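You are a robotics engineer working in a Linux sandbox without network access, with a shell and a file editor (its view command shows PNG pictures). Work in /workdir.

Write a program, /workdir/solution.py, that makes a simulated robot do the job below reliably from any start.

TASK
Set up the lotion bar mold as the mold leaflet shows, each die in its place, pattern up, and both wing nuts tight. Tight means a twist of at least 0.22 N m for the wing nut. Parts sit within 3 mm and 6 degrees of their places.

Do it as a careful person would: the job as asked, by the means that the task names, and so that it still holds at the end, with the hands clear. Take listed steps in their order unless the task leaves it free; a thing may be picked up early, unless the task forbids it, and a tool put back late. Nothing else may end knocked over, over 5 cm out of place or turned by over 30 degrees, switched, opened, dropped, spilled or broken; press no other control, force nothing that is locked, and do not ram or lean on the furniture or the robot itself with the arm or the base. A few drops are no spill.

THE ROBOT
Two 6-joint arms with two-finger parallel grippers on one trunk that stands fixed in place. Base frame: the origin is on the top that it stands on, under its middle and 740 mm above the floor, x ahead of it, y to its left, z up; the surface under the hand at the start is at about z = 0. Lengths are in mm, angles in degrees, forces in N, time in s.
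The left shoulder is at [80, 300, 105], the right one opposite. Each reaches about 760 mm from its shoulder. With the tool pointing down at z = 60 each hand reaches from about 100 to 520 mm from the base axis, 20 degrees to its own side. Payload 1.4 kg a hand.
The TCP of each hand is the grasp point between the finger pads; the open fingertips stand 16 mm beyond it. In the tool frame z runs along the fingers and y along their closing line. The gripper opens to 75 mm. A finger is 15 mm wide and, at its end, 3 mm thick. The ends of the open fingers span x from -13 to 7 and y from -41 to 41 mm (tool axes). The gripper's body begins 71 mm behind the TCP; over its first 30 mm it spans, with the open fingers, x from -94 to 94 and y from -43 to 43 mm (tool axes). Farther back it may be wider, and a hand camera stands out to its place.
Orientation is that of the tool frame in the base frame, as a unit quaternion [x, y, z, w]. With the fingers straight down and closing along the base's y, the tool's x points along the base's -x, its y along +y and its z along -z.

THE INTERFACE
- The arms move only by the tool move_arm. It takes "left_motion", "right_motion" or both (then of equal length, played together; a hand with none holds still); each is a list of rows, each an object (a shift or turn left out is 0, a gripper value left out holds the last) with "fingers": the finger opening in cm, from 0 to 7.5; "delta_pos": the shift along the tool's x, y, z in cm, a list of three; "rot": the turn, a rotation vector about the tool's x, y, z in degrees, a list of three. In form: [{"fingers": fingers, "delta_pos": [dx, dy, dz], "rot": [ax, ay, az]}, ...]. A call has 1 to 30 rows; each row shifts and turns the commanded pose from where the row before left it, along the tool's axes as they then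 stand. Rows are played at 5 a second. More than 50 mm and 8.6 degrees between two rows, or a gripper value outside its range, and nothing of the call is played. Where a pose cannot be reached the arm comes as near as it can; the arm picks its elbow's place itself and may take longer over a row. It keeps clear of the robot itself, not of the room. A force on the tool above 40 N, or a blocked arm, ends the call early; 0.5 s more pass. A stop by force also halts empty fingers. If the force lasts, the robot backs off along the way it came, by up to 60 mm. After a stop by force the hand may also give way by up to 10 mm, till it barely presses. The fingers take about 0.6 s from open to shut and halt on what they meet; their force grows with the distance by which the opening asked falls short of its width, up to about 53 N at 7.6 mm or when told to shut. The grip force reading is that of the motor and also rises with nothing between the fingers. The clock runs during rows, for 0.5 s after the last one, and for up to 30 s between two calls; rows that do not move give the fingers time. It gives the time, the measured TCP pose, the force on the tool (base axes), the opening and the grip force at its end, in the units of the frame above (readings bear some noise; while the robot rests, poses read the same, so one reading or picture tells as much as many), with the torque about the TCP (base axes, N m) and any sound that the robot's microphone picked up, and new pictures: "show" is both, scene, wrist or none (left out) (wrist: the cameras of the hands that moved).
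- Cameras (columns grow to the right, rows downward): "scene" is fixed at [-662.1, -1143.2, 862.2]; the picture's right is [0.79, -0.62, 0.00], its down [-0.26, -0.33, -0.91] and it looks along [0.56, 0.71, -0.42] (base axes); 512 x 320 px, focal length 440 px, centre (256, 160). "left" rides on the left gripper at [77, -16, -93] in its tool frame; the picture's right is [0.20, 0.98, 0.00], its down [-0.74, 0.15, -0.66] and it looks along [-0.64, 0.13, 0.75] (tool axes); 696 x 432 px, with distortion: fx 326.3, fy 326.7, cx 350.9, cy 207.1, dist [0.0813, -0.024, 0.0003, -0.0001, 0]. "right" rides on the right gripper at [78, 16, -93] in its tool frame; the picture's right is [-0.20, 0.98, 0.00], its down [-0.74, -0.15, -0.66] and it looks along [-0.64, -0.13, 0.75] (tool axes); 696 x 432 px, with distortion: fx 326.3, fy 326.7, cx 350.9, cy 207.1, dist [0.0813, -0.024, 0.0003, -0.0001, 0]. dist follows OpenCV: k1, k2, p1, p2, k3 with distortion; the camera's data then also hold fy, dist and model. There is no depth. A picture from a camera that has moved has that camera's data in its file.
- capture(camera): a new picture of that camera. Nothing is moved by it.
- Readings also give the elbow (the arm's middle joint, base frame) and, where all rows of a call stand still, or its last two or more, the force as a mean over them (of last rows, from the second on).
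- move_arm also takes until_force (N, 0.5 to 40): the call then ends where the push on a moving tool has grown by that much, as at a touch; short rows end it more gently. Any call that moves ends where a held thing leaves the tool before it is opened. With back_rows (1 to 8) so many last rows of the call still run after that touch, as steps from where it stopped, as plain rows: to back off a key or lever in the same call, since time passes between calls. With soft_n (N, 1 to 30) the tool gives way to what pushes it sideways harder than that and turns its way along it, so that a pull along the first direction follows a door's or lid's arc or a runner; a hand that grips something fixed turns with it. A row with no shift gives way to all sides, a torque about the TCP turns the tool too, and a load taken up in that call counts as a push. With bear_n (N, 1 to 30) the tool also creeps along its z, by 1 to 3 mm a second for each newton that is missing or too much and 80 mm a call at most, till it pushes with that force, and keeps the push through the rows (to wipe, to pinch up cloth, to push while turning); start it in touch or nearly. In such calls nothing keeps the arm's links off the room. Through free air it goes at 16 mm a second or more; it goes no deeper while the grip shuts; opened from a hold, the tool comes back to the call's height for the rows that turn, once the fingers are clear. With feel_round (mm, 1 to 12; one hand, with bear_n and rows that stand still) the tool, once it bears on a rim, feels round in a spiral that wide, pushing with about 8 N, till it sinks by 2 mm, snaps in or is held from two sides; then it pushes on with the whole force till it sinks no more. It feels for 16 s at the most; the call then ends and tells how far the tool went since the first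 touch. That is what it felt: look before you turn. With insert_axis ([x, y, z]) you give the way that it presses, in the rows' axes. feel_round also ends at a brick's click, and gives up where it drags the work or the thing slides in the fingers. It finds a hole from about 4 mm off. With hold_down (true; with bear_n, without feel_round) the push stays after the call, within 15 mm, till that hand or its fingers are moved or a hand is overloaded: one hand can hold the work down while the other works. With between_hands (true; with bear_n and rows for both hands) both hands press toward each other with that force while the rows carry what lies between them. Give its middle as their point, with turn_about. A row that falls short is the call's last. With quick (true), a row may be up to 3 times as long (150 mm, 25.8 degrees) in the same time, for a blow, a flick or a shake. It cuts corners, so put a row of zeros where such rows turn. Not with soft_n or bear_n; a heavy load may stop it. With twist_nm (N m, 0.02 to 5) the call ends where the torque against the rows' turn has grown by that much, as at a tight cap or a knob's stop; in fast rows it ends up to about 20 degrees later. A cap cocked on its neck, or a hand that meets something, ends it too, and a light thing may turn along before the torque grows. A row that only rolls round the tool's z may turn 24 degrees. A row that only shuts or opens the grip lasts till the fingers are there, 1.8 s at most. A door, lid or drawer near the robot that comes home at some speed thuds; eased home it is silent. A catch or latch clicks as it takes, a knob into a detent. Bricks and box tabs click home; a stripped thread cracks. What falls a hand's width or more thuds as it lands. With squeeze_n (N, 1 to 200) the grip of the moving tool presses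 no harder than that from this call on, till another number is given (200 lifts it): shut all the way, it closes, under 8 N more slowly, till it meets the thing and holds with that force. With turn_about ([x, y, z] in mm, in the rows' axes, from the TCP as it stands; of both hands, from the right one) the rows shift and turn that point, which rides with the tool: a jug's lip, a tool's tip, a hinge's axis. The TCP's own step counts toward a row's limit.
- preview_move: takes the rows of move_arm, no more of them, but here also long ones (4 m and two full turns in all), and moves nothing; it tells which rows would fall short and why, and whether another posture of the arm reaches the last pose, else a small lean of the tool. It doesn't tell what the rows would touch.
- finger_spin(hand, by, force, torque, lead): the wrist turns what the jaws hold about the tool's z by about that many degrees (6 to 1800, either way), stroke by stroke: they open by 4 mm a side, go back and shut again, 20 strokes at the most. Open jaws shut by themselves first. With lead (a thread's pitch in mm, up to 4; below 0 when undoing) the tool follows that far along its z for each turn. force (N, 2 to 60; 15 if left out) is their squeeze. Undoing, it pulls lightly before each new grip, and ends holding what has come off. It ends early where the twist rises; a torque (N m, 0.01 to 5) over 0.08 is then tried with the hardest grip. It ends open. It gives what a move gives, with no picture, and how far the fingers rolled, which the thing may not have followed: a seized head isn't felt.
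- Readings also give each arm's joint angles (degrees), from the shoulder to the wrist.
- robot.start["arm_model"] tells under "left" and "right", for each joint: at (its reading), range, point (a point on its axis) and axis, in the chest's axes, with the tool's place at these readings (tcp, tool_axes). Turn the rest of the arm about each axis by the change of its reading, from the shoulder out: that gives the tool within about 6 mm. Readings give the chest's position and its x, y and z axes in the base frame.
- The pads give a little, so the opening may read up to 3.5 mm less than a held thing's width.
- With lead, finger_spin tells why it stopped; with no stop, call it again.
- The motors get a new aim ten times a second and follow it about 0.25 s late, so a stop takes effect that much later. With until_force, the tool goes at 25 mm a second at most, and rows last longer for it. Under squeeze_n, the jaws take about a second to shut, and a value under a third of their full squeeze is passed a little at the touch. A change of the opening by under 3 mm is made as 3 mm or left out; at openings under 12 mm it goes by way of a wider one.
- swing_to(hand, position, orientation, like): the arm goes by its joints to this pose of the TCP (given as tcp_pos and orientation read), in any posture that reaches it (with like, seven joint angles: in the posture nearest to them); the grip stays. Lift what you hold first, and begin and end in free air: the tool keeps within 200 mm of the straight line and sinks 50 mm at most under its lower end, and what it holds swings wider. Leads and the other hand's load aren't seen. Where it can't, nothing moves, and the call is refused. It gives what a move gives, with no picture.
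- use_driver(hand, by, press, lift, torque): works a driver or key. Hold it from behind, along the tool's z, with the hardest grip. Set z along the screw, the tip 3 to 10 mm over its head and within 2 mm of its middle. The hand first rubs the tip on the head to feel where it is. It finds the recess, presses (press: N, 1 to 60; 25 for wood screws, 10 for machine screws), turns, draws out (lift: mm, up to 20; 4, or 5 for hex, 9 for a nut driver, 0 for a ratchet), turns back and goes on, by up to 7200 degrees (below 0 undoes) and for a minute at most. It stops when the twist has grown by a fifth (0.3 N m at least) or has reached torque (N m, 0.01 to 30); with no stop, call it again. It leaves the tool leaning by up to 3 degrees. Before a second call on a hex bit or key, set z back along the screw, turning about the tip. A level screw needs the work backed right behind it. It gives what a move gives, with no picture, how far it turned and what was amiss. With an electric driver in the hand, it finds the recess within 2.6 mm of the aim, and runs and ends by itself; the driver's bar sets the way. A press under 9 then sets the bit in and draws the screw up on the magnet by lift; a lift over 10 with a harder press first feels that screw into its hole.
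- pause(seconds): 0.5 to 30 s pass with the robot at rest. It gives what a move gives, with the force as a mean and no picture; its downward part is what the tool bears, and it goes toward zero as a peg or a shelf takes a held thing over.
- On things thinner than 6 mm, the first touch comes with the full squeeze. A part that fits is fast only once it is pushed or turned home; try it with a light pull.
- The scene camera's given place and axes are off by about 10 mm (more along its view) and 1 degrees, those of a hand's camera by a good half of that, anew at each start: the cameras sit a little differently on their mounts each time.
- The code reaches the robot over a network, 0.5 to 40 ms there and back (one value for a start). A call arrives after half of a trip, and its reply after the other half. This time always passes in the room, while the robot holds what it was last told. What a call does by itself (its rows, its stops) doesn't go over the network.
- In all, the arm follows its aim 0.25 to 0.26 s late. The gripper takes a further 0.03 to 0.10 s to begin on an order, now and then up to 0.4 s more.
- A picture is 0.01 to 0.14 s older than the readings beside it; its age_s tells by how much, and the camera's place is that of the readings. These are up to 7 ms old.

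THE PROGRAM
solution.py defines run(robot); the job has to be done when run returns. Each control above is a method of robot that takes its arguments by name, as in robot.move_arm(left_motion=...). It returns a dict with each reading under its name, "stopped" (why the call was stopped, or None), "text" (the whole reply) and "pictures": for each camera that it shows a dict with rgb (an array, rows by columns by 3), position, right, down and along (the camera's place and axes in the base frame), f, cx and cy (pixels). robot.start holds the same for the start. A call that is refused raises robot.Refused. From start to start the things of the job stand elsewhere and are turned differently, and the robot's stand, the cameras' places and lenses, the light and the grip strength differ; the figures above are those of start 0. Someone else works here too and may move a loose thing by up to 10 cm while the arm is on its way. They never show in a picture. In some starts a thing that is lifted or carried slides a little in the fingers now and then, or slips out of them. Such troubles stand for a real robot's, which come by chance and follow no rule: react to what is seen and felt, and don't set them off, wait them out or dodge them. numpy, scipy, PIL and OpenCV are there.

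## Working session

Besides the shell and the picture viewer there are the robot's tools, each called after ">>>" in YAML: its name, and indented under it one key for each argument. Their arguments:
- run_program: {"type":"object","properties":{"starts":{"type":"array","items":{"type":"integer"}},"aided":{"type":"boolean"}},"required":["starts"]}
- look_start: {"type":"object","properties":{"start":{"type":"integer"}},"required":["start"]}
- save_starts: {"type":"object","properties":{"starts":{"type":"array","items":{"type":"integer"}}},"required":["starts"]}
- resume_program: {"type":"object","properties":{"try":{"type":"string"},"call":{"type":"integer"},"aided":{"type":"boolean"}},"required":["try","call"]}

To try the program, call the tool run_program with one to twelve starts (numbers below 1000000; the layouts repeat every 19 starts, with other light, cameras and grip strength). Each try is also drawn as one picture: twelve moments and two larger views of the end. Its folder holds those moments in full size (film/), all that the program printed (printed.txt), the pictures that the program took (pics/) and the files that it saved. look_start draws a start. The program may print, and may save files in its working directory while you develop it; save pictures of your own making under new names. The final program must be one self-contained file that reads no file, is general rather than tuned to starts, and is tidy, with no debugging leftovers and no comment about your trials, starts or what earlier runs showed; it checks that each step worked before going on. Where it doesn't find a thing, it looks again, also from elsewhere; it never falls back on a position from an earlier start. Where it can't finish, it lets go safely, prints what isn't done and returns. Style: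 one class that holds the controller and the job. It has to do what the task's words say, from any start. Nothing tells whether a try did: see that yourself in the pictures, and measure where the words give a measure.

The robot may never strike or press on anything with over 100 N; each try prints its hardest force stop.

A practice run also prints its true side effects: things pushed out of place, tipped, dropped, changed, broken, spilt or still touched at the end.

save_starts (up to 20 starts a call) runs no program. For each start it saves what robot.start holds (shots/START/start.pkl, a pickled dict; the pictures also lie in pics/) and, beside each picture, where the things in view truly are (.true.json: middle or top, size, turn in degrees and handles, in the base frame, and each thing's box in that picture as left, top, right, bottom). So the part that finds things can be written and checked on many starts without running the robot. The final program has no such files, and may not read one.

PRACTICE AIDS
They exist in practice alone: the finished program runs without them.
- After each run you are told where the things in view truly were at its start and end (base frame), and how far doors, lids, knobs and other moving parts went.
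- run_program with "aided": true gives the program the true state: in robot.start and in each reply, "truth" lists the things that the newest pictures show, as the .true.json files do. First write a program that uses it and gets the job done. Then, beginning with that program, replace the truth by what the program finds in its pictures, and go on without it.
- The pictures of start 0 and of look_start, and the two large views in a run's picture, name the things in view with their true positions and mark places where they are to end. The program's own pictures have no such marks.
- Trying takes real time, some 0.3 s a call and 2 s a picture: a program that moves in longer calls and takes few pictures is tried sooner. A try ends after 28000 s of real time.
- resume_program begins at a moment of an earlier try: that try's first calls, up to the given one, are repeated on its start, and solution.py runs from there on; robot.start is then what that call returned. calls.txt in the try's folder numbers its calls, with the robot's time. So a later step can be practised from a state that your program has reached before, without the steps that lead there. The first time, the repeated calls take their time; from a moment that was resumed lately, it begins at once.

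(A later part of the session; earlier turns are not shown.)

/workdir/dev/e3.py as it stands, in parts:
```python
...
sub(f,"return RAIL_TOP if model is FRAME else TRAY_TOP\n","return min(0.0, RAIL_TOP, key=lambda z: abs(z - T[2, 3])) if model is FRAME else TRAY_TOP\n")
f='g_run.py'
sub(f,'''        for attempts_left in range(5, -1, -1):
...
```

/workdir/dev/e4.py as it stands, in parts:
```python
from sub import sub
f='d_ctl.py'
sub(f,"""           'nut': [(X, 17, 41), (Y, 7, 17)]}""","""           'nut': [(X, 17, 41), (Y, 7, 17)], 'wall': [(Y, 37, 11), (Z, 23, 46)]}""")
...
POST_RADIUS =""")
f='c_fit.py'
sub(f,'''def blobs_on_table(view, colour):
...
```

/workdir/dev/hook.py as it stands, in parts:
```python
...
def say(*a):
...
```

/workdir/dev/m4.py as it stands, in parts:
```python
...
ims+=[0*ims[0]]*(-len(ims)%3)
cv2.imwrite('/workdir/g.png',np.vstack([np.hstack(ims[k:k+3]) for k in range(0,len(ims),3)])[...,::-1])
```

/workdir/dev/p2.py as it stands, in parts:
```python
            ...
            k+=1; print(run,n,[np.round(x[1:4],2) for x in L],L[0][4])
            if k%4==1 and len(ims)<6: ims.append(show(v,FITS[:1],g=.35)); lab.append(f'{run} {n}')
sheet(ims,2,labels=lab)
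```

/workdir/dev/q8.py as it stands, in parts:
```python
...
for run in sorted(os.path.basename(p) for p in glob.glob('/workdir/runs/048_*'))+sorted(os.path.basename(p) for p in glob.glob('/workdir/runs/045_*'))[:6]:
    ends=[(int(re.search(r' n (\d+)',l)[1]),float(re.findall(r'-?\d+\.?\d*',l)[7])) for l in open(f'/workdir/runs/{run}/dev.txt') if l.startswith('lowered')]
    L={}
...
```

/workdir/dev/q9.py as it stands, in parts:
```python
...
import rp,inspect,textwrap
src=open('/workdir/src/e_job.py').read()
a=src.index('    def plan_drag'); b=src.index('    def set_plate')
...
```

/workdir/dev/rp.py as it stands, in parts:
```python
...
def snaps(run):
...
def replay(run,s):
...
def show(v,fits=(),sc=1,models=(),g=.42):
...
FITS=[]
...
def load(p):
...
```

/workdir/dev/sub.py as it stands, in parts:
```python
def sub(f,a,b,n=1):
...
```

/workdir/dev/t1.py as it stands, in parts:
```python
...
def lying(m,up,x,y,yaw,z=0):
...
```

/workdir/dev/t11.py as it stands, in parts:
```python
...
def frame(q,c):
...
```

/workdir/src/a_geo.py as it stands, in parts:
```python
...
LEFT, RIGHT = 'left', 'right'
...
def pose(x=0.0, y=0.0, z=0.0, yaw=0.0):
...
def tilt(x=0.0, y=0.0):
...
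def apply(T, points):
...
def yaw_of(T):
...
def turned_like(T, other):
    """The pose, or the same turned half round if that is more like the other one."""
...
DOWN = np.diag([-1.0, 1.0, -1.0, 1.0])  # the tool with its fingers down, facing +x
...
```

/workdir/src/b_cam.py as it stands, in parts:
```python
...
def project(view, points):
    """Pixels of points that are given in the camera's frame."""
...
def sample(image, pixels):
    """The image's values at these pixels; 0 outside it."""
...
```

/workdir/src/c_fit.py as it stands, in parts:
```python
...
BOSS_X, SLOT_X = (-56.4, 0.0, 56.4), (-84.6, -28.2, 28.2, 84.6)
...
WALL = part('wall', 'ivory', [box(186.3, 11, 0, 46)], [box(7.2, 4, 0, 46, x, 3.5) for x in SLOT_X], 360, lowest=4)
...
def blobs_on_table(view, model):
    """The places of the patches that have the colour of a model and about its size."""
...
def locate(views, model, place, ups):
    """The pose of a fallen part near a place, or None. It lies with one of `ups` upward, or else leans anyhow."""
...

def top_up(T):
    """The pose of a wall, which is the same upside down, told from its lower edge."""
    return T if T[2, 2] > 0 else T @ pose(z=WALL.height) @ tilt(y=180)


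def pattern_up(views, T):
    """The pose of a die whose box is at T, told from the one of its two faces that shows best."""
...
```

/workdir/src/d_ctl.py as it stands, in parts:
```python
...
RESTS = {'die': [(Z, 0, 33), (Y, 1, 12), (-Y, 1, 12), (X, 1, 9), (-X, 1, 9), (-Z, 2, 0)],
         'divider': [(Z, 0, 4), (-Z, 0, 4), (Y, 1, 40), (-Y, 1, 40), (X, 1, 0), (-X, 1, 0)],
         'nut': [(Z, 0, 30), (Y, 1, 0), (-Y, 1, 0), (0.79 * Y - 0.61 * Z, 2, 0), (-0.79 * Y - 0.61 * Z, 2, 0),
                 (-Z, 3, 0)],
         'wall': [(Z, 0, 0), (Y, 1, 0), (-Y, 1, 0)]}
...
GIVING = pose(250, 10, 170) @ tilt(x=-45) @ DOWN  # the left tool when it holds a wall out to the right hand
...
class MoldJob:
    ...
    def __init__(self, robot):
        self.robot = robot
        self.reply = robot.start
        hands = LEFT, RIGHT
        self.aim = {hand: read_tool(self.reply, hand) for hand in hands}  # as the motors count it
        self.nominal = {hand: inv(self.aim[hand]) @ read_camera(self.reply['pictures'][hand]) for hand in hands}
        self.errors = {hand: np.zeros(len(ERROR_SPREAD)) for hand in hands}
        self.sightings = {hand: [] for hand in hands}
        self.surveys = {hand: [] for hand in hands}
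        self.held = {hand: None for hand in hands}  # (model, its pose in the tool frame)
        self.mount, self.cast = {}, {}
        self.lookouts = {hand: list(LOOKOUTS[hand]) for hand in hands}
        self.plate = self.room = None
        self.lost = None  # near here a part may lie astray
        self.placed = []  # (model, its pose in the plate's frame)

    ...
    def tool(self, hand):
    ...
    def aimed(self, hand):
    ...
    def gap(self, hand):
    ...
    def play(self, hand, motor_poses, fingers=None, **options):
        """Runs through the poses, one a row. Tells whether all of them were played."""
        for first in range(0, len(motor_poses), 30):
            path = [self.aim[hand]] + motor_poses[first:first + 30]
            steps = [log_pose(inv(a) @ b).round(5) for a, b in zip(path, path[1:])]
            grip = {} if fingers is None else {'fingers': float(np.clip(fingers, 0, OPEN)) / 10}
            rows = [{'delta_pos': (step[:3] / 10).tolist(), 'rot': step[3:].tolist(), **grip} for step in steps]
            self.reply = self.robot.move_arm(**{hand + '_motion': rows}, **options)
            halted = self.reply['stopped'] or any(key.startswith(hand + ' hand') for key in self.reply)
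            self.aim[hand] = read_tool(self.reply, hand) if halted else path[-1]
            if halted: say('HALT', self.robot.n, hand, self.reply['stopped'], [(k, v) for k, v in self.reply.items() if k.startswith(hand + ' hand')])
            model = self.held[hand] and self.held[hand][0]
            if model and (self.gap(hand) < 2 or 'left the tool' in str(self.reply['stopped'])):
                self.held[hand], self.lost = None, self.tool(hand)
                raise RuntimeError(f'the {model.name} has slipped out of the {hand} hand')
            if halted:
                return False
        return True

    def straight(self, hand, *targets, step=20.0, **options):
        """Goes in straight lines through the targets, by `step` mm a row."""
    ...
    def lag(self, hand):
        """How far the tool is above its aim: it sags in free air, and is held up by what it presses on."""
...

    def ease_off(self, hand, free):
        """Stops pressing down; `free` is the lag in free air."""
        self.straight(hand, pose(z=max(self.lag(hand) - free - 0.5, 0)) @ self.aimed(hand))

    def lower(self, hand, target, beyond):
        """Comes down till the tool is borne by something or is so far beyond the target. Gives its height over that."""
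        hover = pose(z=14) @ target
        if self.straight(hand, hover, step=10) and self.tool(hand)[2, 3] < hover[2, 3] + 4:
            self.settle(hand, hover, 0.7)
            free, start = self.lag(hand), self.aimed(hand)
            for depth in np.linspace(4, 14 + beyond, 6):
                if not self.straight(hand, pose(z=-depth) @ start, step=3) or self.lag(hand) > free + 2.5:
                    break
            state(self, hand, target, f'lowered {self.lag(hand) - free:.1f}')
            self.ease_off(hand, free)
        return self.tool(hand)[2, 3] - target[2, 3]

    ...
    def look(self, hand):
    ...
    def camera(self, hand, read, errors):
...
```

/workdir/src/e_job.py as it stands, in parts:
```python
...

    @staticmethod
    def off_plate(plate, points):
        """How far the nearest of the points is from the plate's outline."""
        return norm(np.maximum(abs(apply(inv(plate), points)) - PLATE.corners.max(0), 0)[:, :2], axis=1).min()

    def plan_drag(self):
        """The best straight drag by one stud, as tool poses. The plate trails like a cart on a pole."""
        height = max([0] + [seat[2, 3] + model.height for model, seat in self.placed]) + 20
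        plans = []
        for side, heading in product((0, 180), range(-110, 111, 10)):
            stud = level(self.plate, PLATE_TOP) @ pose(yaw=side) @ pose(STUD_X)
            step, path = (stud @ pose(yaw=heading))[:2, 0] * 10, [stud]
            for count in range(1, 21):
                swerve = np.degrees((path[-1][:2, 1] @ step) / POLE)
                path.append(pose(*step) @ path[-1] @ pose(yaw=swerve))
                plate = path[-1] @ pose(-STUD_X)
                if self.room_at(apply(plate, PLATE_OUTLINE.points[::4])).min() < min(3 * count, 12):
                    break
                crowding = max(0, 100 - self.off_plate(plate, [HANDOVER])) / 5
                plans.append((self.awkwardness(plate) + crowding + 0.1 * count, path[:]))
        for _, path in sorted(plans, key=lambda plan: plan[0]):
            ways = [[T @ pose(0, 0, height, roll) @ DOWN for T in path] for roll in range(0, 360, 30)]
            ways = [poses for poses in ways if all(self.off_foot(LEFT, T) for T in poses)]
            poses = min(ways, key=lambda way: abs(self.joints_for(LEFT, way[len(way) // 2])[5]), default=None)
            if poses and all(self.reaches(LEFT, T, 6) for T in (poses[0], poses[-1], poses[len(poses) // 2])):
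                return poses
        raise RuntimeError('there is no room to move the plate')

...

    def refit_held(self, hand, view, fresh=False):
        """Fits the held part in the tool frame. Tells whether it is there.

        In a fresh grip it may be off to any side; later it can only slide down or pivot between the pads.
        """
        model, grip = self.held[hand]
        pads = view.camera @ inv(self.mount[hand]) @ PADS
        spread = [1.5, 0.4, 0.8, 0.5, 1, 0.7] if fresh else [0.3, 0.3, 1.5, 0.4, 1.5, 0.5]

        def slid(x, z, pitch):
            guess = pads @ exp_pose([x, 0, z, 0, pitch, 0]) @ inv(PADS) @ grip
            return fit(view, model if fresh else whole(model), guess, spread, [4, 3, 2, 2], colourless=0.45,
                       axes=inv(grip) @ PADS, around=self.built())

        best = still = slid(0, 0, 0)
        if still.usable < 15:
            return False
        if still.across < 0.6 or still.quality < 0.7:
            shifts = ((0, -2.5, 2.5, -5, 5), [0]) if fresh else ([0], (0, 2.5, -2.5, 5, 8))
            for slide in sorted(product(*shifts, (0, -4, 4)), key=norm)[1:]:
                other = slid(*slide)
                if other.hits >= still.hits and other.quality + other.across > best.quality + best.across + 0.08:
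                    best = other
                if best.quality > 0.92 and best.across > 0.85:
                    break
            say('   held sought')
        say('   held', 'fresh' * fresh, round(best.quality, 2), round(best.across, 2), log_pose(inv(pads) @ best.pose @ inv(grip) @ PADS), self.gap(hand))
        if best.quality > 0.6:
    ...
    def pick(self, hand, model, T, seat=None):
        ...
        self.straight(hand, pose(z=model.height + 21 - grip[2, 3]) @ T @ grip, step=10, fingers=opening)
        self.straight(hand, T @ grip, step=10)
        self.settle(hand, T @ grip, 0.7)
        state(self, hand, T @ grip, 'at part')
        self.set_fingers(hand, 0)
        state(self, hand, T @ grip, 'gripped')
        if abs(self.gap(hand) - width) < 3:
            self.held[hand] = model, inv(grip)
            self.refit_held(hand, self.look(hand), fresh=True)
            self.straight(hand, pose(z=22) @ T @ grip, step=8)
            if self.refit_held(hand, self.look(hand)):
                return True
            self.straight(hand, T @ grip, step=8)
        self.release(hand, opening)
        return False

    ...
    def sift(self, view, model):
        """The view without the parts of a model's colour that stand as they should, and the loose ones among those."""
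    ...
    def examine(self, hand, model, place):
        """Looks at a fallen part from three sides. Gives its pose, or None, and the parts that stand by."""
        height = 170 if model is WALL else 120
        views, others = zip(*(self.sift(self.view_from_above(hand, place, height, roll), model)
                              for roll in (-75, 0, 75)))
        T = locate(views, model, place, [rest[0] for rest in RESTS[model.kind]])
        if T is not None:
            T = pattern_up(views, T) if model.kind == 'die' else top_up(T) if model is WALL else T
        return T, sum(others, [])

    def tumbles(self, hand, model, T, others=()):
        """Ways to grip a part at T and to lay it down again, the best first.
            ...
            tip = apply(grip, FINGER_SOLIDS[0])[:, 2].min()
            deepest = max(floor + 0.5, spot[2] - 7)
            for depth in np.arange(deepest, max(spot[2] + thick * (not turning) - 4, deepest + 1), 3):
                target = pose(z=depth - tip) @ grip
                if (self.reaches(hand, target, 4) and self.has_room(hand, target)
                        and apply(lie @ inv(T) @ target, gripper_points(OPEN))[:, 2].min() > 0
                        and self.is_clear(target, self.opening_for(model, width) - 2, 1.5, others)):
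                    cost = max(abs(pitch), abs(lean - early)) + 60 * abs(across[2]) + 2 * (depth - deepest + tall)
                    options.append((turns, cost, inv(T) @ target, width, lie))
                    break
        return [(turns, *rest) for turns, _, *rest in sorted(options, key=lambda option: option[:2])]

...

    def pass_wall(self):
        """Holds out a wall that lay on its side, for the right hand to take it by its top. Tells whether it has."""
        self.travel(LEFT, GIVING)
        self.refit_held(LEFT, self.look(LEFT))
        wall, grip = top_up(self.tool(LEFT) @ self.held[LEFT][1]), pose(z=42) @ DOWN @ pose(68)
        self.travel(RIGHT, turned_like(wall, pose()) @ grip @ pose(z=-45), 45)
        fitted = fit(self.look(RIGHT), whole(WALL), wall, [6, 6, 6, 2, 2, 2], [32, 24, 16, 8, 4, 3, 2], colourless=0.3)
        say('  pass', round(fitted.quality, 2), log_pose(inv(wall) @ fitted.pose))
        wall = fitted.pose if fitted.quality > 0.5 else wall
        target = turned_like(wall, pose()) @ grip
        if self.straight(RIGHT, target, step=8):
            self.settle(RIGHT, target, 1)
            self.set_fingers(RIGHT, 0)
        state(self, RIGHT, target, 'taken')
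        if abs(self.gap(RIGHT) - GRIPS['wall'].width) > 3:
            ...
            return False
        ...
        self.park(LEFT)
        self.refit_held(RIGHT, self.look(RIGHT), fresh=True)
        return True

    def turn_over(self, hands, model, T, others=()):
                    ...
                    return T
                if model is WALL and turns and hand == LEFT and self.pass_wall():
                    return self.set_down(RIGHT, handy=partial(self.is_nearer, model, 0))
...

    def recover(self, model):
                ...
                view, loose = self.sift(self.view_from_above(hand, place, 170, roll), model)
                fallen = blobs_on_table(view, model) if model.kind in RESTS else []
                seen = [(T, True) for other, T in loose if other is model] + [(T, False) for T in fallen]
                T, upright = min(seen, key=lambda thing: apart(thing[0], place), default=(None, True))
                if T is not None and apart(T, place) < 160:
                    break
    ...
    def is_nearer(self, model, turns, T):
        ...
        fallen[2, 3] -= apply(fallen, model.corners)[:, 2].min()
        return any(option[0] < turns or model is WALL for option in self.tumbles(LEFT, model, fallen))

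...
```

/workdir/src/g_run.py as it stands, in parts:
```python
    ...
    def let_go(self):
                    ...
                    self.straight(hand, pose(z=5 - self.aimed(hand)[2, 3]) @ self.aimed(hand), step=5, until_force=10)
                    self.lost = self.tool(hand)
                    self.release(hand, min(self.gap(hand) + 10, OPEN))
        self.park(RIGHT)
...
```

```bash
cd /workdir && cp -r src src_bak10 && df -h . | tail -1; for f in runs/0*/dev.txt; do grep -H "^STRAY" $f | cut -c1-170; done | tail -70; cat dev/sub.py
```

```text
/dev/vda        252G   15G   67G  19% /
runs/035_start24/dev.txt:STRAY 155 left [116.04  58.24  16.46] [-0.   -1.    0.01] [([132.0, 58.0, 17.0], -65.0, 90, [0.0, 35.0]), ([244.0, -296.0, 12.0], -87.0, 0, [5.0,
runs/035_start24/dev.txt:STRAY 187 left [223.6  170.99  16.36] [ 0.   -1.    0.01] [([240.0, 171.0, 17.0], -38.0, 90, [0.0, 35.0]), ([244.0, -296.0, 12.0], -87.0, 0, [5.0
runs/035_start24/dev.txt:STRAY 242 left [151.53 110.18   5.96] [-0.01 -0.   -1.  ] []
runs/035_start24/dev.txt:STRAY 420 left [192.21   5.06   8.76] [ 0.03  0.79 -0.62] [([312.0, -39.0, 9.0], 87.0, 90, [-7.0, 24.0]), ([208.0, 5.0, 8.0], -56.0, 128, [-5.0, 
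runs/035_start24/dev.txt:STRAY 482 left [294.54 -39.03   9.1 ] [ 0.33 -0.94  0.01] [([312.0, -39.0, 9.0], 87.0, 90, [-7.0, 24.0]), ([222.0, 153.0, 8.0], -56.0, 128, [-5.0
runs/038_start25/dev.txt:STRAY 220 left [120.78  67.25   7.12] [-0.06  0.24 -0.97] []
runs/038_start25/dev.txt:STRAY 256 left [179.85  20.83   6.25] [ 0.03 -0.02 -1.  ] []
runs/038_start25/dev.txt:STRAY 370 left [273.9  -35.79  18.78] [-0.   -1.    0.01] [([285.0, -35.0, 17.0], 130.0, 90, [0.0, 35.0])]
runs/038_start25/dev.txt:STRAY 472 left [154.64 -23.7    2.81] [-0.01  1.   -0.01] [([164.0, -23.0, 3.0], 98.0, 90, [0.0, 6.0])]
runs/038_start25/dev.txt:STRAY 496 left [157.41 -29.78   2.29] [-0.02  1.   -0.01] [([167.0, -29.0, 3.0], -70.0, 90, [0.0, 6.0])]
runs/038_start25/dev.txt:STRAY 520 left [160.96 -38.31   2.7 ] [-0.03  1.   -0.02] [([171.0, -37.0, 3.0], 115.0, 90, [0.0, 6.0])]
runs/038_start25/dev.txt:STRAY 645 left [172.46  10.54   9.31] [ 0.01 -1.    0.02] [([183.0, 11.0, 9.0], -71.0, 90, [0.0, 18.0]), ([220.0, -74.0, 11.0], 112.0, 180, [0.0,
runs/038_start25/dev.txt:STRAY 677 left [378.58  67.3    9.54] [ 0.32 -0.95  0.01] [([390.0, 67.0, 9.0], 132.0, 90, [-7.0, 24.0]), ([220.0, -74.0, 11.0], 112.0, 180, [0.0
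runs/038_start26/dev.txt:STRAY 135 left [169.11  38.56   4.11] [ 0.    0.02 -1.  ] [([168.0, 37.0, 7.0], -75.0, 180, [0.0, 14.0])]
runs/038_start26/dev.txt:STRAY 166 left [207.63 177.87   3.1 ] [-0.02 -0.03 -1.  ] []
runs/038_start26/dev.txt:STRAY 199 left [213.01 176.17   3.29] [ 0.    0.03 -1.  ] []
runs/038_start26/dev.txt:STRAY 224 left [212.3  176.48   2.96] [-0.   -0.13 -0.99] []
runs/038_start26/dev.txt:STRAY 255 left [180.14 125.54   3.02] [ 0.03  0.01 -1.  ] [([179.0, 125.0, 7.0], -145.0, 180, [0.0, 14.0])]
runs/038_start26/dev.txt:STRAY 279 left [179.21 128.67   3.83] [ 0.03 -0.01 -1.  ] []
runs/038_start26/dev.txt:STRAY 308 left [205.9  149.94  21.16] [ 1. -0.  0.] [([205.0, 149.0, 24.0], 66.0, 90, [0.0, 48.0])]
runs/038_start26/dev.txt:STRAY 414 left [123.92 -20.45   4.89] [ 0.  0. -1.] []
runs/038_start26/dev.txt:STRAY 1093 left [182.22 126.13  14.4 ] [-0. -1.  0.] [([182.0, 125.0, 17.0], 15.0, 90, [0.0, 35.0])]
runs/038_start26/dev.txt:STRAY 1220 left [438.83  43.11   3.  ] [ 0.01 -1.    0.02] [([440.0, 44.0, 3.0], 1.0, 90, [0.0, 6.0])]
runs/038_start26/dev.txt:STRAY 1330 right [211.1  -82.44  12.5 ] [-0.13 -0.   -0.99] [([212.0, -82.0, 13.0], 106.0, 171, [-1.0, 27.0])]
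runs/038_start26/dev.txt:STRAY 1361 left [213.45  -9.9    8.19] [-0.02  0.8  -0.6 ] [([213.0, -12.0, 8.0], 79.0, 128, [-5.0, 22.0])]
runs/038_start26/dev.txt:STRAY 1391 left [181.07 138.51   5.02] [ 0.06 -0.8  -0.6 ] [([180.0, 138.0, 8.0], -11.0, 128, [-5.0, 22.0])]
runs/038_start26/dev.txt:STRAY 1458 left [405.19 300.35  14.09] [ 0.01 -0.   -1.  ] [([405.0, 302.0, 16.0], 162.0, 180, [5.0, 26.0]), ([180.0, 138.0, 8.0], -11.0, 128, [-
runs/038_start26/dev.txt:STRAY 1488 left [181.11 138.4    4.72] [ 0.07 -0.8  -0.6 ] [([405.0, 302.0, 16.0], 162.0, 180, [5.0, 26.0]), ([180.0, 138.0, 8.0], -11.0, 128, [-
runs/038_start26/dev.txt:STRAY 1518 left [180.88 138.74   5.74] [ 0.06 -0.79 -0.61] [([405.0, 302.0, 16.0], 162.0, 180, [5.0, 26.0]), ([180.0, 138.0, 8.0], -11.0, 128, [-
runs/039_start21/dev.txt:STRAY 191 left [159.59 -48.42   6.57] [ 0.01  0.01 -1.  ] [([164.0, -52.0, 7.0], 125.0, 180, [0.0, 14.0])]
runs/039_start21/dev.txt:STRAY 229 left [267.04 244.55  14.76] [-0.01  1.   -0.  ] [([270.0, 245.0, 17.0], -64.0, 90, [0.0, 35.0])]
runs/039_start21/dev.txt:STRAY 477 left [207.59 -73.82  13.96] [ 0.14 -0.21 -0.97] [([213.0, -77.0, 13.0], 117.0, 164, [-2.0, 29.0])]
runs/039_start21/dev.txt:STRAY 521 left [180.11   4.64   7.11] [ 0.06 -0.79 -0.61] [([184.0, 2.0, 8.0], -157.0, 128, [-5.0, 22.0])]
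runs/039_start21/dev.txt:STRAY 560 left [221.51 187.56   3.8 ] [-0.02  0.79 -0.61] [([224.0, 187.0, 8.0], -126.0, 128, [-5.0, 22.0])]
runs/039_start21/dev.txt:STRAY 600 left [228.81 186.27   5.01] [0.28 0.96 0.  ] [([232.0, 186.0, 9.0], -124.0, 90, [-7.0, 24.0])]
runs/039_start21/dev.txt:STRAY 637 left [183.33   5.3    6.89] [0.28 0.96 0.03] [([188.0, 3.0, 9.0], -157.0, 90, [-7.0, 24.0])]
runs/039_start21/dev.txt:STRAY 673 left [178.64  10.12   6.72] [ 0.05 -0.79 -0.61] [([183.0, 8.0, 8.0], -160.0, 128, [-5.0, 22.0])]
runs/039_start21/dev.txt:STRAY 710 left [222.58 185.7    4.54] [-0.06  0.79 -0.61] [([226.0, 185.0, 8.0], -125.0, 128, [-5.0, 22.0])]
runs/039_start21/dev.txt:STRAY 748 left [224.39 186.36   4.12] [ 0.29 -0.96  0.01] [([227.0, 185.0, 9.0], -115.0, 90, [-7.0, 24.0])]
runs/039_start25/dev.txt:STRAY 211 left [119.32  22.69   6.47] [ 0.02 -0.01 -1.  ] [([130.0, 22.0, 7.0], -49.0, 180, [0.0, 14.0])]
runs/039_start25/dev.txt:STRAY 245 left [207.84  -5.8   23.6 ] [-1. -0. -0.] [([219.0, -6.0, 24.0], -64.0, 90, [0.0, 48.0])]
runs/039_start25/dev.txt:STRAY 369 left [430.66  91.81   2.85] [0.01 1.   0.04] [([444.0, 92.0, 3.0], -34.0, 90, [0.0, 6.0])]
runs/039_start26/dev.txt:STRAY 144 left [166.16  35.7    4.18] [ 0.    0.01 -1.  ] [([165.0, 34.0, 7.0], -68.0, 180, [0.0, 14.0])]
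runs/039_start26/dev.txt:STRAY 178 left [206.3  153.27  19.09] [-1.    0.02  0.  ] [([205.0, 153.0, 24.0], -114.0, 90, [0.0, 48.0])]
runs/039_start26/dev.txt:STRAY 304 left [130.11 -74.99  22.72] [-1.   -0.   -0.01] [([129.0, -77.0, 24.0], 137.0, 90, [0.0, 48.0])]
runs/039_start26/dev.txt:STRAY 340 left [210.64 154.39  21.04] [-1.   -0.01 -0.  ] [([210.0, 154.0, 24.0], 136.0, 90, [0.0, 48.0])]
runs/041_start48/dev.txt:STRAY 172 right [ 304.84 -208.54   22.05] [-0.01 -1.   -0.  ] [([325.0, -210.0, 22.0], -63.0, 90, [5.0, 40.0])]
runs/043_start33/dev.txt:STRAY 310 left [219.06 422.61  12.93] [-0.01 -0.97  0.24] [([208.0, 418.0, 16.0], -74.0, 104, [5.0, 27.0])]
runs/043_start33/dev.txt:STRAY 332 left [218.42 426.44  11.16] [ 0.02 -0.92  0.38] [([207.0, 418.0, 16.0], -73.0, 104, [5.0, 26.0])]
runs/043_start33/dev.txt:STRAY 357 left [249.66 434.07  15.64] [0.01 1.   0.01] [([239.0, 430.0, 19.0], -74.0, 90, [13.0, 24.0])]
runs/043_start33/dev.txt:STRAY 453 left [221.63 425.87  13.3 ] [0.   0.91 0.41] [([210.0, 421.0, 16.0], -74.0, 104, [5.0, 27.0])]
runs/043_start33/dev.txt:STRAY 475 left [264.5  439.15  11.9 ] [-0.01  0.98  0.21] [([254.0, 434.0, 15.0], -74.0, 77, [5.0, 26.0])]
runs/043_start33/dev.txt:STRAY 507 left [255.48 437.11  30.25] [-0.1  -0.99  0.03] [([256.0, 435.0, 15.0], -73.0, 78, [5.0, 25.0]), ([245.0, 427.0, 29.0], -76.0, 78, [18.
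runs/043_start33/dev.txt:STRAY 581 left [227.38 217.24   7.42] [ 0.05 -1.    0.06] [([256.0, 435.0, 15.0], -73.0, 78, [5.0, 25.0]), ([215.0, 212.0, 11.0], 46.0, 95, [0.0,
runs/044_start33/dev.txt:STRAY 310 left [221.31 422.78  13.51] [0.01 0.92 0.4 ] [([209.0, 419.0, 16.0], -73.0, 104, [5.0, 27.0])]
runs/044_start33/dev.txt:STRAY 337 left [219.57 424.25  12.32] [ 0.02 -0.92  0.38] [([208.0, 418.0, 16.0], -73.0, 104, [5.0, 26.0])]
runs/044_start33/dev.txt:STRAY 362 left [233.08 427.19  14.65] [-0.   -0.92  0.4 ] [([222.0, 423.0, 17.0], -73.0, 108, [5.0, 29.0])]
runs/044_start33/dev.txt:STRAY 384 left [267.18 439.    12.41] [-0.01  0.97  0.24] [([256.0, 434.0, 16.0], -73.0, 75, [5.0, 27.0])]
runs/044_start33/dev.txt:STRAY 417 left [199.79  26.59  11.98] [ 0.09 -1.    0.02] [([256.0, 434.0, 16.0], -73.0, 75, [5.0, 27.0]), ([186.0, 20.0, 13.0], 147.0, 90, [0.0,
runs/044_start33/dev.txt:STRAY 493 left [261.13 393.96  57.11] [0.02 0.03 1.  ] [([254.0, 434.0, 16.0], -73.0, 74, [5.0, 28.0]), ([197.0, 417.0, 15.0], 107.0, 77, [5.0, 2
runs/045_start56/dev.txt:STRAY 389 left [317.61  91.32   9.07] [ 0.03 -1.    0.08] []
runs/045_start65/dev.txt:STRAY 324 left [300.68 173.75  58.09] [-0.04 -1.    0.  ] []
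runs/045_start65/dev.txt:STRAY 347 left [299.93 173.14  59.84] [-0.05 -0.99  0.11] []
runs/048_start61/dev.txt:STRAY 366 left [244.76 443.34  13.63] [ 0.02 -0.92  0.4 ] [([231.0, 446.0, 17.0], -68.0, 107, [5.0, 29.0])]
runs/048_start61/dev.txt:STRAY 386 left [277.06 459.67  11.55] [0.01 0.97 0.26] [([265.0, 460.0, 16.0], -68.0, 75, [5.0, 28.0])]
runs/048_start61/dev.txt:STRAY 452 left [159.07  -3.74   7.15] [-0.01  1.    0.02] [([146.0, -2.0, 6.0], -26.0, 90, [0.0, 11.0])]
runs/048_start66/dev.txt:STRAY 381 left [317.8  469.88  16.31] [-0.01  0.95  0.33] [([314.0, 470.0, 15.0], -84.0, 102, [5.0, 25.0])]
runs/048_start66/dev.txt:STRAY 631 left [213.63  21.57   3.03] [-0.04  1.    0.04] [([209.0, 20.0, 3.0], 158.0, 90, [0.0, 6.0])]
runs/048_start66/dev.txt:STRAY 674 left [216.15  57.41   0.53] [0.02 1.   0.02] [([211.0, 55.0, 3.0], -160.0, 90, [0.0, 6.0])]
runs/048_start68/dev.txt:STRAY 367 left [259.26 443.06   9.76] [-0.02  0.99  0.15] [([254.0, 439.0, 15.0], -100.0, 80, [5.0, 25.0])]
def sub(f,a,b,n=1):
    f='/workdir/src/'+f; s=open(f).read(); assert s.count(a)>=1,(f,a); assert n is None or s.count(a)==n,(f,a,s.count(a)); open(f,'w').write(s.replace(a,b))
```

```bash
cd /workdir/dev && cat > m5.py <<'E'
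from rp import *
import pickle
cases=[('043_start33',310),('043_start33',332),('043_start33',357),('043_start33',453),('043_start33',475),('043_start33',581),('044_start33',310),('044_start33',362),('044_start33',384),('044_start33',417),('048_start61',366),('048_start61',386),('048_start61',452),('048_start66',381),('048_start68',367)]
out=[]
for run,n in cases:
    ss=[s for s in snaps(run) if n-5<=s[0]<=n][-3:]
    l=[l for l in open(f'/workdir/runs/{run}/dev.txt') if l.startswith(f'STRAY {n} ')][0]
    xy=[float(v) for v in l.split('[')[1].split(']')[0].split()][:2]
    views=[]
    for s in ss:
        job,h,v=replay(run,s); views.append(job.sift(v,WALL)[0])
    T=locate(views,WALL,pose(*xy),[r[0] for r in RESTS['wall']])
    out.append((run,n,T,views,l))
pickle.dump(out,open('/workdir/dev/lying.pk','wb'))
E
time python3 m5.py | tail -20; cat > m6.py <<'E'
from rp import *
import pickle
rows=[]
for run,n,T,views,l in pickle.load(open('lying.pk','rb')):
    if T is None: continue
    if T[2,1]<0: T=T@pose(yaw=180)
    x,z=np.meshgrid(np.arange(-100,100,.4),np.arange(-2,48,1.))
    r=[]
    for v in views:
        px=project(v,apply(inv(v.camera)@T,np.dstack([x,0*x+5.5,z])))
        r.append(np.clip(140+200*(sample(v.colours[...,2],px)-np.median(sample(v.colours[...,2],px)[sample(v.clear,px)>.99])),0,255)*(sample(v.clear,px)>.99))
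    im=np.hstack(r).astype(np.uint8); cv2.putText(im,f'{run} {n}',(0,12),0,.4,255); rows+=[im,0*im[:6]]
cv2.imwrite('/workdir/g.png',np.vstack(rows))
E
python3 m6.py
```

```text
   spot wall 0.9 0.45 [309.06 450.88   1.03] [308.68 448.79   4.13] -73.0
   locate [np.float64(0.14), np.float64(0.67), np.float64(0.89), np.float64(0.59), np.float64(0.64)]
   locate [np.float64(0.47), np.float64(0.65), np.float64(0.91), np.float64(0.13), np.float64(0.91)]
   spot wall 0.99 1.0 [307.14 448.41   3.41] [306.99 448.36   3.63] -73.1
   spot wall 0.98 0.9 [307.93 448.27   3.29] [307.62 448.1    3.72] -73.2
   spot wall 0.92 0.51 [308.99 450.95   1.41] [308.17 448.44   4.37] -72.8
   locate [np.float64(0.24), np.float64(0.69), np.float64(0.65), np.float64(0.83), np.float64(0.83)]
   spot wall 0.97 1.0 [314.83 450.52   3.51] [314.72 450.49   3.72] -73.0
   spot wall 0.98 0.91 [315.15 450.79   3.48] [314.93 450.65   3.82] -72.9
   spot wall 0.79 0.54 [308.83 478.59   0.66] [307.53 476.44   4.42] 107.3
   locate [np.float64(0.25), np.float64(0.62), np.float64(0.74), np.float64(0.85), np.float64(0.85)]
   spot wall 0.97 0.87 [315.1  450.62   2.81] [314.49 450.73   3.67] -72.9
   spot wall 0.97 0.96 [314.37 451.5    3.62] [314.23 451.43   3.91] -72.8
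   locate [np.float64(0.18), np.float64(0.81), np.float64(0.62), np.float64(0.58), np.float64(0.83)]
   locate [np.float64(0.24), np.float64(0.85), np.float64(0.89), np.float64(0.86), np.float64(0.71)]
   locate [np.float64(0.24), np.float64(0.59), np.float64(0.6), np.float64(0.86), np.float64(0.87)]
   locate [np.float64(0.17), np.float64(0.86), np.float64(0.61), np.float64(0.57), np.float64(0.57)]
   locate [np.float64(0.18), np.float64(0.78), np.float64(0.82), np.float64(0.78), np.float64(0.6)]
   locate [np.float64(0.13), np.float64(0.62), np.float64(0.63), np.float64(0.83), np.float64(0.85)]
   locate [np.float64(0.21), np.float64(0.96), np.float64(0.67), np.float64(0.64), np.float64(0.86)]
real	0m57.077s
user	0m56.956s
sys	0m2.393s
```

View /workdir/g.png

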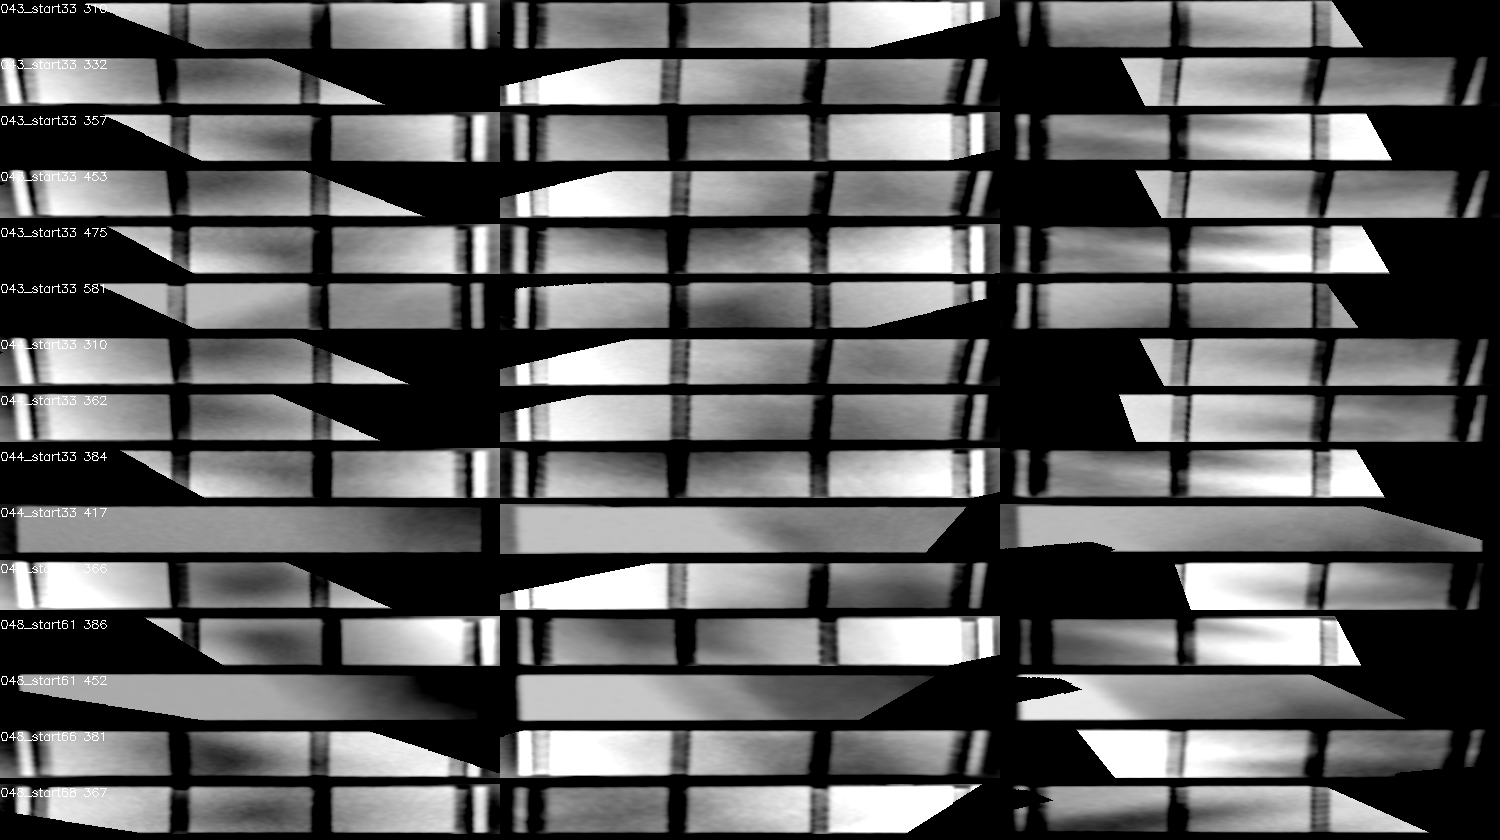

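```bash
cd /workdir/dev && python3 - <<'E'
from sub import sub
sub('c_fit.py','''def top_up(T):
    """The pose of a wall, which is the same upside down, told from its lower edge."""
    return T if T[2, 2] > 0 else T @ pose(z=WALL.height) @ tilt(y=180)
''','''def top_up(views, T, last):
    """The pose of a wall whose box is at T. It rolls about its length, so it still points as it did at `last`."""
    T, over = turned_like(T, last), pose(z=WALL.height) @ tilt(x=180)
    if abs(T[2, 2]) > 0.8:
        return T if T[2, 2] > 0 else T @ over
    T, depths = T if T[2, 1] > 0 else T @ over, []
    for view, x in product(views, SLOT_X[1:3]):
        pixels = project(view, apply(inv(view.camera) @ T, [[x + dx, 5.5, 23] for dx in range(-10, 11)]))
        shade = sample(view.colours[..., 2], pixels)
        depths.append((shade[[0, -1]].min() - shade.min()) * (sample(view.clear, pixels).min() > 0.99))
    say('   slots', np.array(depths))
    return T if max(depths) > 0.12 else T @ over
''')
sub('e_job.py','''            T = pattern_up(views, T) if model.kind == 'die' else top_up(T) if model is WALL else T''','''            T = pattern_up(views, T) if model.kind == 'die' else top_up(views, T, place) if model is WALL else T''')
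sub('e_job.py','''        wall, grip = top_up(self.tool(LEFT) @ self.held[LEFT][1]), pose(z=42) @ DOWN @ pose(68)''','''        wall, grip = self.tool(LEFT) @ self.held[LEFT][1], pose(z=42) @ DOWN @ pose(68)''')
sub('e_job.py','''                    options.append((turns, cost, inv(T) @ target, width, lie))''','''                    cost -= 100 * self.can_pass(model, inv(T) @ target)
                    options.append((turns, cost, inv(T) @ target, width, lie))''')
sub('e_job.py','''    def pass_wall(self):''','''    @staticmethod
    def can_pass(model, grip):
        """Whether this is a wall that is gripped edge to edge, and would be held out with its top up."""
        return model is WALL and abs(grip[2, 1]) > 0.9 and (GIVING @ inv(grip))[2, 2] > 0

    def pass_wall(self):''')
sub('e_job.py','''                if model is WALL and turns and hand == LEFT and self.pass_wall():''','''                if hand == LEFT and self.can_pass(model, grip) and self.pass_wall():''')
sub('e_job.py','''        return any(option[0] < turns or model is WALL for option in self.tumbles(LEFT, model, fallen))''','''        return any(left < turns or self.can_pass(model, grip) for left, grip, *_ in self.tumbles(LEFT, model, fallen))''')
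sub('e_job.py','''                fallen = blobs_on_table(view, model) if model.kind in RESTS else []
                seen = [(T, True) for other, T in loose if other is model] + [(T, False) for T in fallen]
''','''                fallen = blobs_on_table(view, model) if model.kind in RESTS else []
                seen = [(T, True) for other, T in loose if other is model]
                seen += [(T @ pose(yaw=yaw_of(place)), False) for T in fallen]
''')
sub('d_ctl.py','''            model = self.held[hand] and self.held[hand][0]
            if model and (self.gap(hand) < 2 or 'left the tool' in str(self.reply['stopped'])):
                self.held[hand], self.lost = None, self.tool(hand)
''','''            model, place = self.held[hand] or (None, None)
            if model and (self.gap(hand) < 2 or 'left the tool' in str(self.reply['stopped'])):
                self.held[hand], self.lost = None, self.tool(hand) @ place
''')
sub('g_run.py','''                    self.lost = self.tool(hand)
''','''                    self.lost = self.tool(hand) @ self.held[hand][1]
''')
sub('d_ctl.py','''        self.lost = None  # near here a part may lie astray''','''        self.lost = None  # the last pose of a part that may lie astray''')
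# wider search in a fresh grip
sub('e_job.py','''    def refit_held(self, hand, view, fresh=False):
        """Fits the held part in the tool frame. Tells whether it is there.

        In a fresh grip it may be off to any side; later it can only slide down or pivot between the pads.
        """
        model, grip = self.held[hand]
''','''    def refit_held(self, hand, view, leeway=0):
        """Fits the held part in the tool frame. Tells whether it is there.

        In a fresh grip it may be off to any side, along the pads by `leeway`. Later it can only slide down or pivot.
        """
        (model, grip), fresh = self.held[hand], leeway > 0
''')
sub('e_job.py','''            shifts = ((0, -2.5, 2.5, -5, 5), [0]) if fresh else ([0], (0, 2.5, -2.5, 5, 8))
            for slide in sorted(product(*shifts, (0, -4, 4)), key=norm)[1:]:''','''            along, down = 2.5 * np.arange(-(leeway // 2.5), leeway // 2.5 + 1), [0] if fresh else (0, 2.5, -2.5, 5, 8)
            for slide in sorted(product(along, down, (0, -4, 4)), key=norm)[1:]:''')
sub('e_job.py','''            self.refit_held(hand, self.look(hand), fresh=True)
            self.straight(hand, pose(z=22)''','''            self.refit_held(hand, self.look(hand), 5)
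            self.straight(hand, pose(z=22)''')
sub('e_job.py','''        self.refit_held(hand, self.look(hand), fresh=True)
        return True''','''        self.refit_held(hand, self.look(hand), max(model.radius - 30, 5))
        return True''')
sub('e_job.py','''self.refit_held(RIGHT, self.look(RIGHT), fresh=True)''','''self.refit_held(RIGHT, self.look(RIGHT), 10)''')
sub('e_job.py','min(3 * count, 12)','min(3 * count, 22)')
sub('d_ctl.py','''            free, start = self.lag(hand), self.aimed(hand)
            for depth in np.linspace(4, 14 + beyond, 6):
                if not self.straight(hand, pose(z=-depth) @ start, step=3) or self.lag(hand) > free + 2.5:
                    break
''','''            free, idle, start = self.lag(hand), self.support(hand), self.aimed(hand)
            for depth in np.linspace(4, 14 + beyond, 6):
                moved = self.straight(hand, pose(z=-depth) @ start, step=3)
                if not moved or self.lag(hand) - free > (2.5 if self.support(hand) > idle + 3.5 else 4.5):
                    break
''')
sub('d_ctl.py','''    def ease_off(self, hand, free):''','''    def support(self, hand):
        """The upward force on the tool."""
        return self.reply[hand + '_contact_force'][2]

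    def ease_off(self, hand, free):''')
E
grep -n "fresh=" ../src/*.py; cat > m7.py <<'E'
from rp import *
import pickle
for run,n,T,views,l in pickle.load(open('lying.pk','rb')):
    if T is None: continue
    print(run,n,end=' '); U=top_up(views,T,pose(yaw=-80)); print('      ',U[2,:3])
for s in snaps('048_start68'):
    if s[0] in (380,):
        job,h,v=replay('048_start68',s); import time; t=time.time(); job.refit_held(h,v,63); print(time.time()-t)
        job,h,v=replay('048_start68',s); job.refit_held(h,v,5)
E
python3 m7.py
```

```text
043_start33 310    slots [0.47 1.01 1.07 0.66 1.07 0.76]
       [-0.01  0.97 -0.26]
043_start33 332    slots [0.   0.86 0.95 0.62 1.08 0.73]
       [ 0.02  0.92 -0.38]
043_start33 357    slots [0.61 0.96 1.14 0.69 0.97 0.91]
       [-0.01  1.   -0.  ]
043_start33 453    slots [0.52 0.95 0.95 0.7  1.12 0.78]
       [-0.    0.91 -0.41]
043_start33 475    slots [0.72 1.2  1.16 0.76 1.17 0.75]
       [-0.    0.98  0.21]
043_start33 581    slots [0.47 1.13 0.74 0.53 0.99 0.  ]
       [-0.05  1.    0.06]
044_start33 310    slots [0.5  1.04 0.96 0.64 0.87 0.8 ]
       [-0.01  0.92 -0.4 ]
044_start33 362    slots [0.   1.05 1.   0.68 0.91 0.79]
       [-0.    0.92 -0.4 ]
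044_start33 384    slots [0.   1.17 1.21 0.74 0.93 0.68]
       [-0.01  0.97  0.24]
044_start33 417    slots [0.   0.01 0.   0.01 0.01 0.  ]
       [ 0.09 -1.    0.02]
048_start61 366    slots [0.   0.94 0.98 0.6  0.89 0.  ]
       [ 0.02  0.92 -0.4 ]
048_start61 386    slots [0.   1.14 0.96 0.72 0.97 0.58]
       [0.01 0.97 0.26]
048_start61 452    slots [0.   0.   0.   0.   0.01 0.  ]
       [ 0.01 -1.    0.02]
048_start66 381    slots [0.52 0.73 0.94 0.65 0.84 0.74]
       [ 0.01  0.95 -0.33]
048_start68 367    slots [0.87 0.94 1.   0.82 0.99 0.54]
       [-0.02  0.99  0.15]
   held sought
   held fresh 0.29 1.0 [-16.36  -0.27   0.59   0.03   0.84   1.25] 45.5
1.7381973266601562
   held sought
   held fresh 0.36 0.54 [ 4.95 -0.04  0.2   0.17  4.11  0.4 ] 45.5
```

```bash
cd /workdir/dev && python3 -c "
from sub import sub
sub('c_fit.py','max(depths) > 0.12','max(depths) > 0.2')" && cat > m8.py <<'E'
from rp import *
ims=[]
for run,n in ('048_start68',380),('048_start68',383):
  for s in snaps(run):
    if s[0]==n:
        job,h,v=replay(run,s); FITS.clear(); m,g=job.held[h]; print(g.round(2)); job.refit_held(h,v,63 if n==380 else 0)
        pads=v.camera@inv(job.mount[h])
        print([(round((inv(pads)@f.pose)[0,3]),round(f.quality,2),round(f.across,2),int(f.hits),f.usable) for f in FITS[::3]])
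        f=min(FITS,key=lambda f:abs((inv(pads)@f.pose)[0,3]-33))
        ims.append(show(v,[f],1,[(m,f.pose)])[::-1,::-1])
for run,n in ('048_start61',None),('048_start66',None):
  c=0
  for s in snaps(run):
    hl=s[2]['held']['left']
    if s[1]=='left' and hl and hl[0] is WALL and abs(hl[1][1,2])>.9 and c<2:
        c+=1; job,h,v=replay(run,s); FITS.clear(); job.refit_held(h,v,63 if c==1 else 0); f=FITS[0]; print(s[0],f.usable,f.hits)
        ims.append(show(v,[f],1,[(WALL,f.pose)])[::-1,::-1])
ims+=[0*ims[0]]*(-len(ims)%2)
cv2.imwrite('/workdir/g.png',np.vstack([np.hstack(ims[k:k+2]) for k in range(0,len(ims),2)])[...,::-1])
E
python3 m8.py
```

```text
[[  1.     0.02  -0.     1.32]
 [  0.     0.     1.   -23.62]
 [  0.02  -1.     0.    15.18]
 [  0.     0.     0.     1.  ]]
   held sought
   held fresh 0.29 1.0 [-16.36  -0.27   0.59   0.03   0.84   1.25] 45.5
[(4, np.float64(0.27), np.float64(0.04), 47, 175), (1, np.float64(0.15), 1.0, 22, 145), (2, np.float64(0.32), np.float64(0.38), 58, 179), (-1, np.float64(0.24), np.float64(0.04), 42, 177), (-1, np.float64(0.27), np.float64(0.08), 48, 180), (-3, np.float64(0.23), np.float64(0.04), 42, 180), (-3, np.float64(0.28), np.float64(0.08), 52, 183), (-6, np.float64(0.27), np.float64(0.0), 45, 164), (-6, np.float64(0.27), np.float64(0.12), 51, 187), (-9, np.float64(0.25), 1.0, 41, 163), (-9, np.float64(0.26), np.float64(0.0), 50, 190), (-12, np.float64(0.21), 1.0, 34, 162), (-12, np.float64(0.23), np.float64(0.04), 45, 193), (-14, np.float64(0.29), 1.0, 47, 164), (-15, np.float64(0.25), np.float64(0.04), 49, 194), (-17, np.float64(0.27), 1.0, 45, 165), (-18, np.float64(0.29), 1.0, 50, 175), (-21, np.float64(0.32), 1.0, 51, 160), (-22, np.float64(0.33), 1.0, 57, 173), (-22, np.float64(0.35), 1.0, 55, 159), (-22, np.float64(0.33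), 1.0, 58, 174), (-26, np.float64(0.28), 1.0, 45, 158), (-25, np.float64(0.32), 1.0, 56, 176), (-28, np.float64(0.27), 1.0, 42, 158), (-29, np.float64(0.29), 1.0, 50, 173), (-30, np.float64(0.28), 1.0, 45, 158), (-30, np.float64(0.26), 1.0, 45, 174), (-34, np.float64(0.24), np.float64(0.0), 40, 168), (-33, np.float64(0.28), np.float64(0.17), 51, 179), (-35, np.float64(0.32), np.float64(0.82), 55, 171), (-36, np.float64(0.29), np.float64(0.85), 53, 181), (-36, np.float64(0.28), np.float64(0.4), 49, 172), (-36, np.float64(0.29), np.float64(0.79), 53, 181), (-39, np.float64(0.25), np.float64(0.0), 44, 179), (-38, np.float64(0.23), np.float64(0.0), 43, 187), (-41, np.float64(0.22), np.float64(0.0), 39, 180), (-41, np.float64(0.23), np.float64(0.0), 43, 189), (-44, np.float64(0.19), np.float64(0.04), 33, 174), (-44, np.float64(0.2), np.float64(0.0), 37, 185), (-46, np.float64(0.19), np.float64(0.0), 32, 171), (-46, np.float64(0.18), np.float64(0.04), 33, 182), (-50, np.float64(0.22), np.float64(0.04), 38, 169), (-49, np.float64(0.21), np.float64(0.04), 36, 175), (-52, np.float64(0.22), np.float64(0.04), 37, 169), (-52, np.float64(0.23), np.float64(0.04), 39, 173), (-54, np.float64(0.2), np.float64(0.0), 33, 166), (-54, np.float64(0.22), np.float64(0.04), 38, 173), (-56, np.float64(0.23), np.float64(0.04), 38, 164), (-57, np.float64(0.18), np.float64(0.0), 31, 168), (-59, np.float64(0.2), np.float64(0.0), 33, 161), (-60, np.float64(0.22), np.float64(0.08), 36, 164)]
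[[  1.     0.02  -0.     1.32]
 [  0.     0.     1.   -23.62]
 [  0.02  -1.     0.    15.18]
 [  0.     0.     0.     1.  ]]
   held sought
   held  0.43 0.31 [ 0.06  0.56  1.88 -0.05 -0.66  1.33] 45.5
[(2, np.float64(0.43), np.float64(0.31), 92, 215), (1, np.float64(0.31), 1.0, 58, 186), (2, np.float64(0.42), np.float64(0.12), 97, 231), (2, np.float64(0.38), np.float64(0.15), 90, 235), (2, np.float64(0.33), np.float64(0.15), 79, 238)]
   held sought
   held fresh 0.32 0.96 [ 3.75  0.75 -0.5  -0.45 -2.52 -1.32] 45.3
398 180 38
   held sought
   held  0.5 0.58 [ 0.09  1.37  2.66 -0.17 -1.74 -0.41] 44.9
401 204 101
   held sought
   held fresh 0.37 1.0 [ 0.66  0.01  0.25 -0.05  0.43  0.02] 45.1
396 171 63
   held sought
   held  0.51 1.0 [ 0.06  0.88  3.49  0.06 -1.14  0.59] 45.1
400 210 108
```

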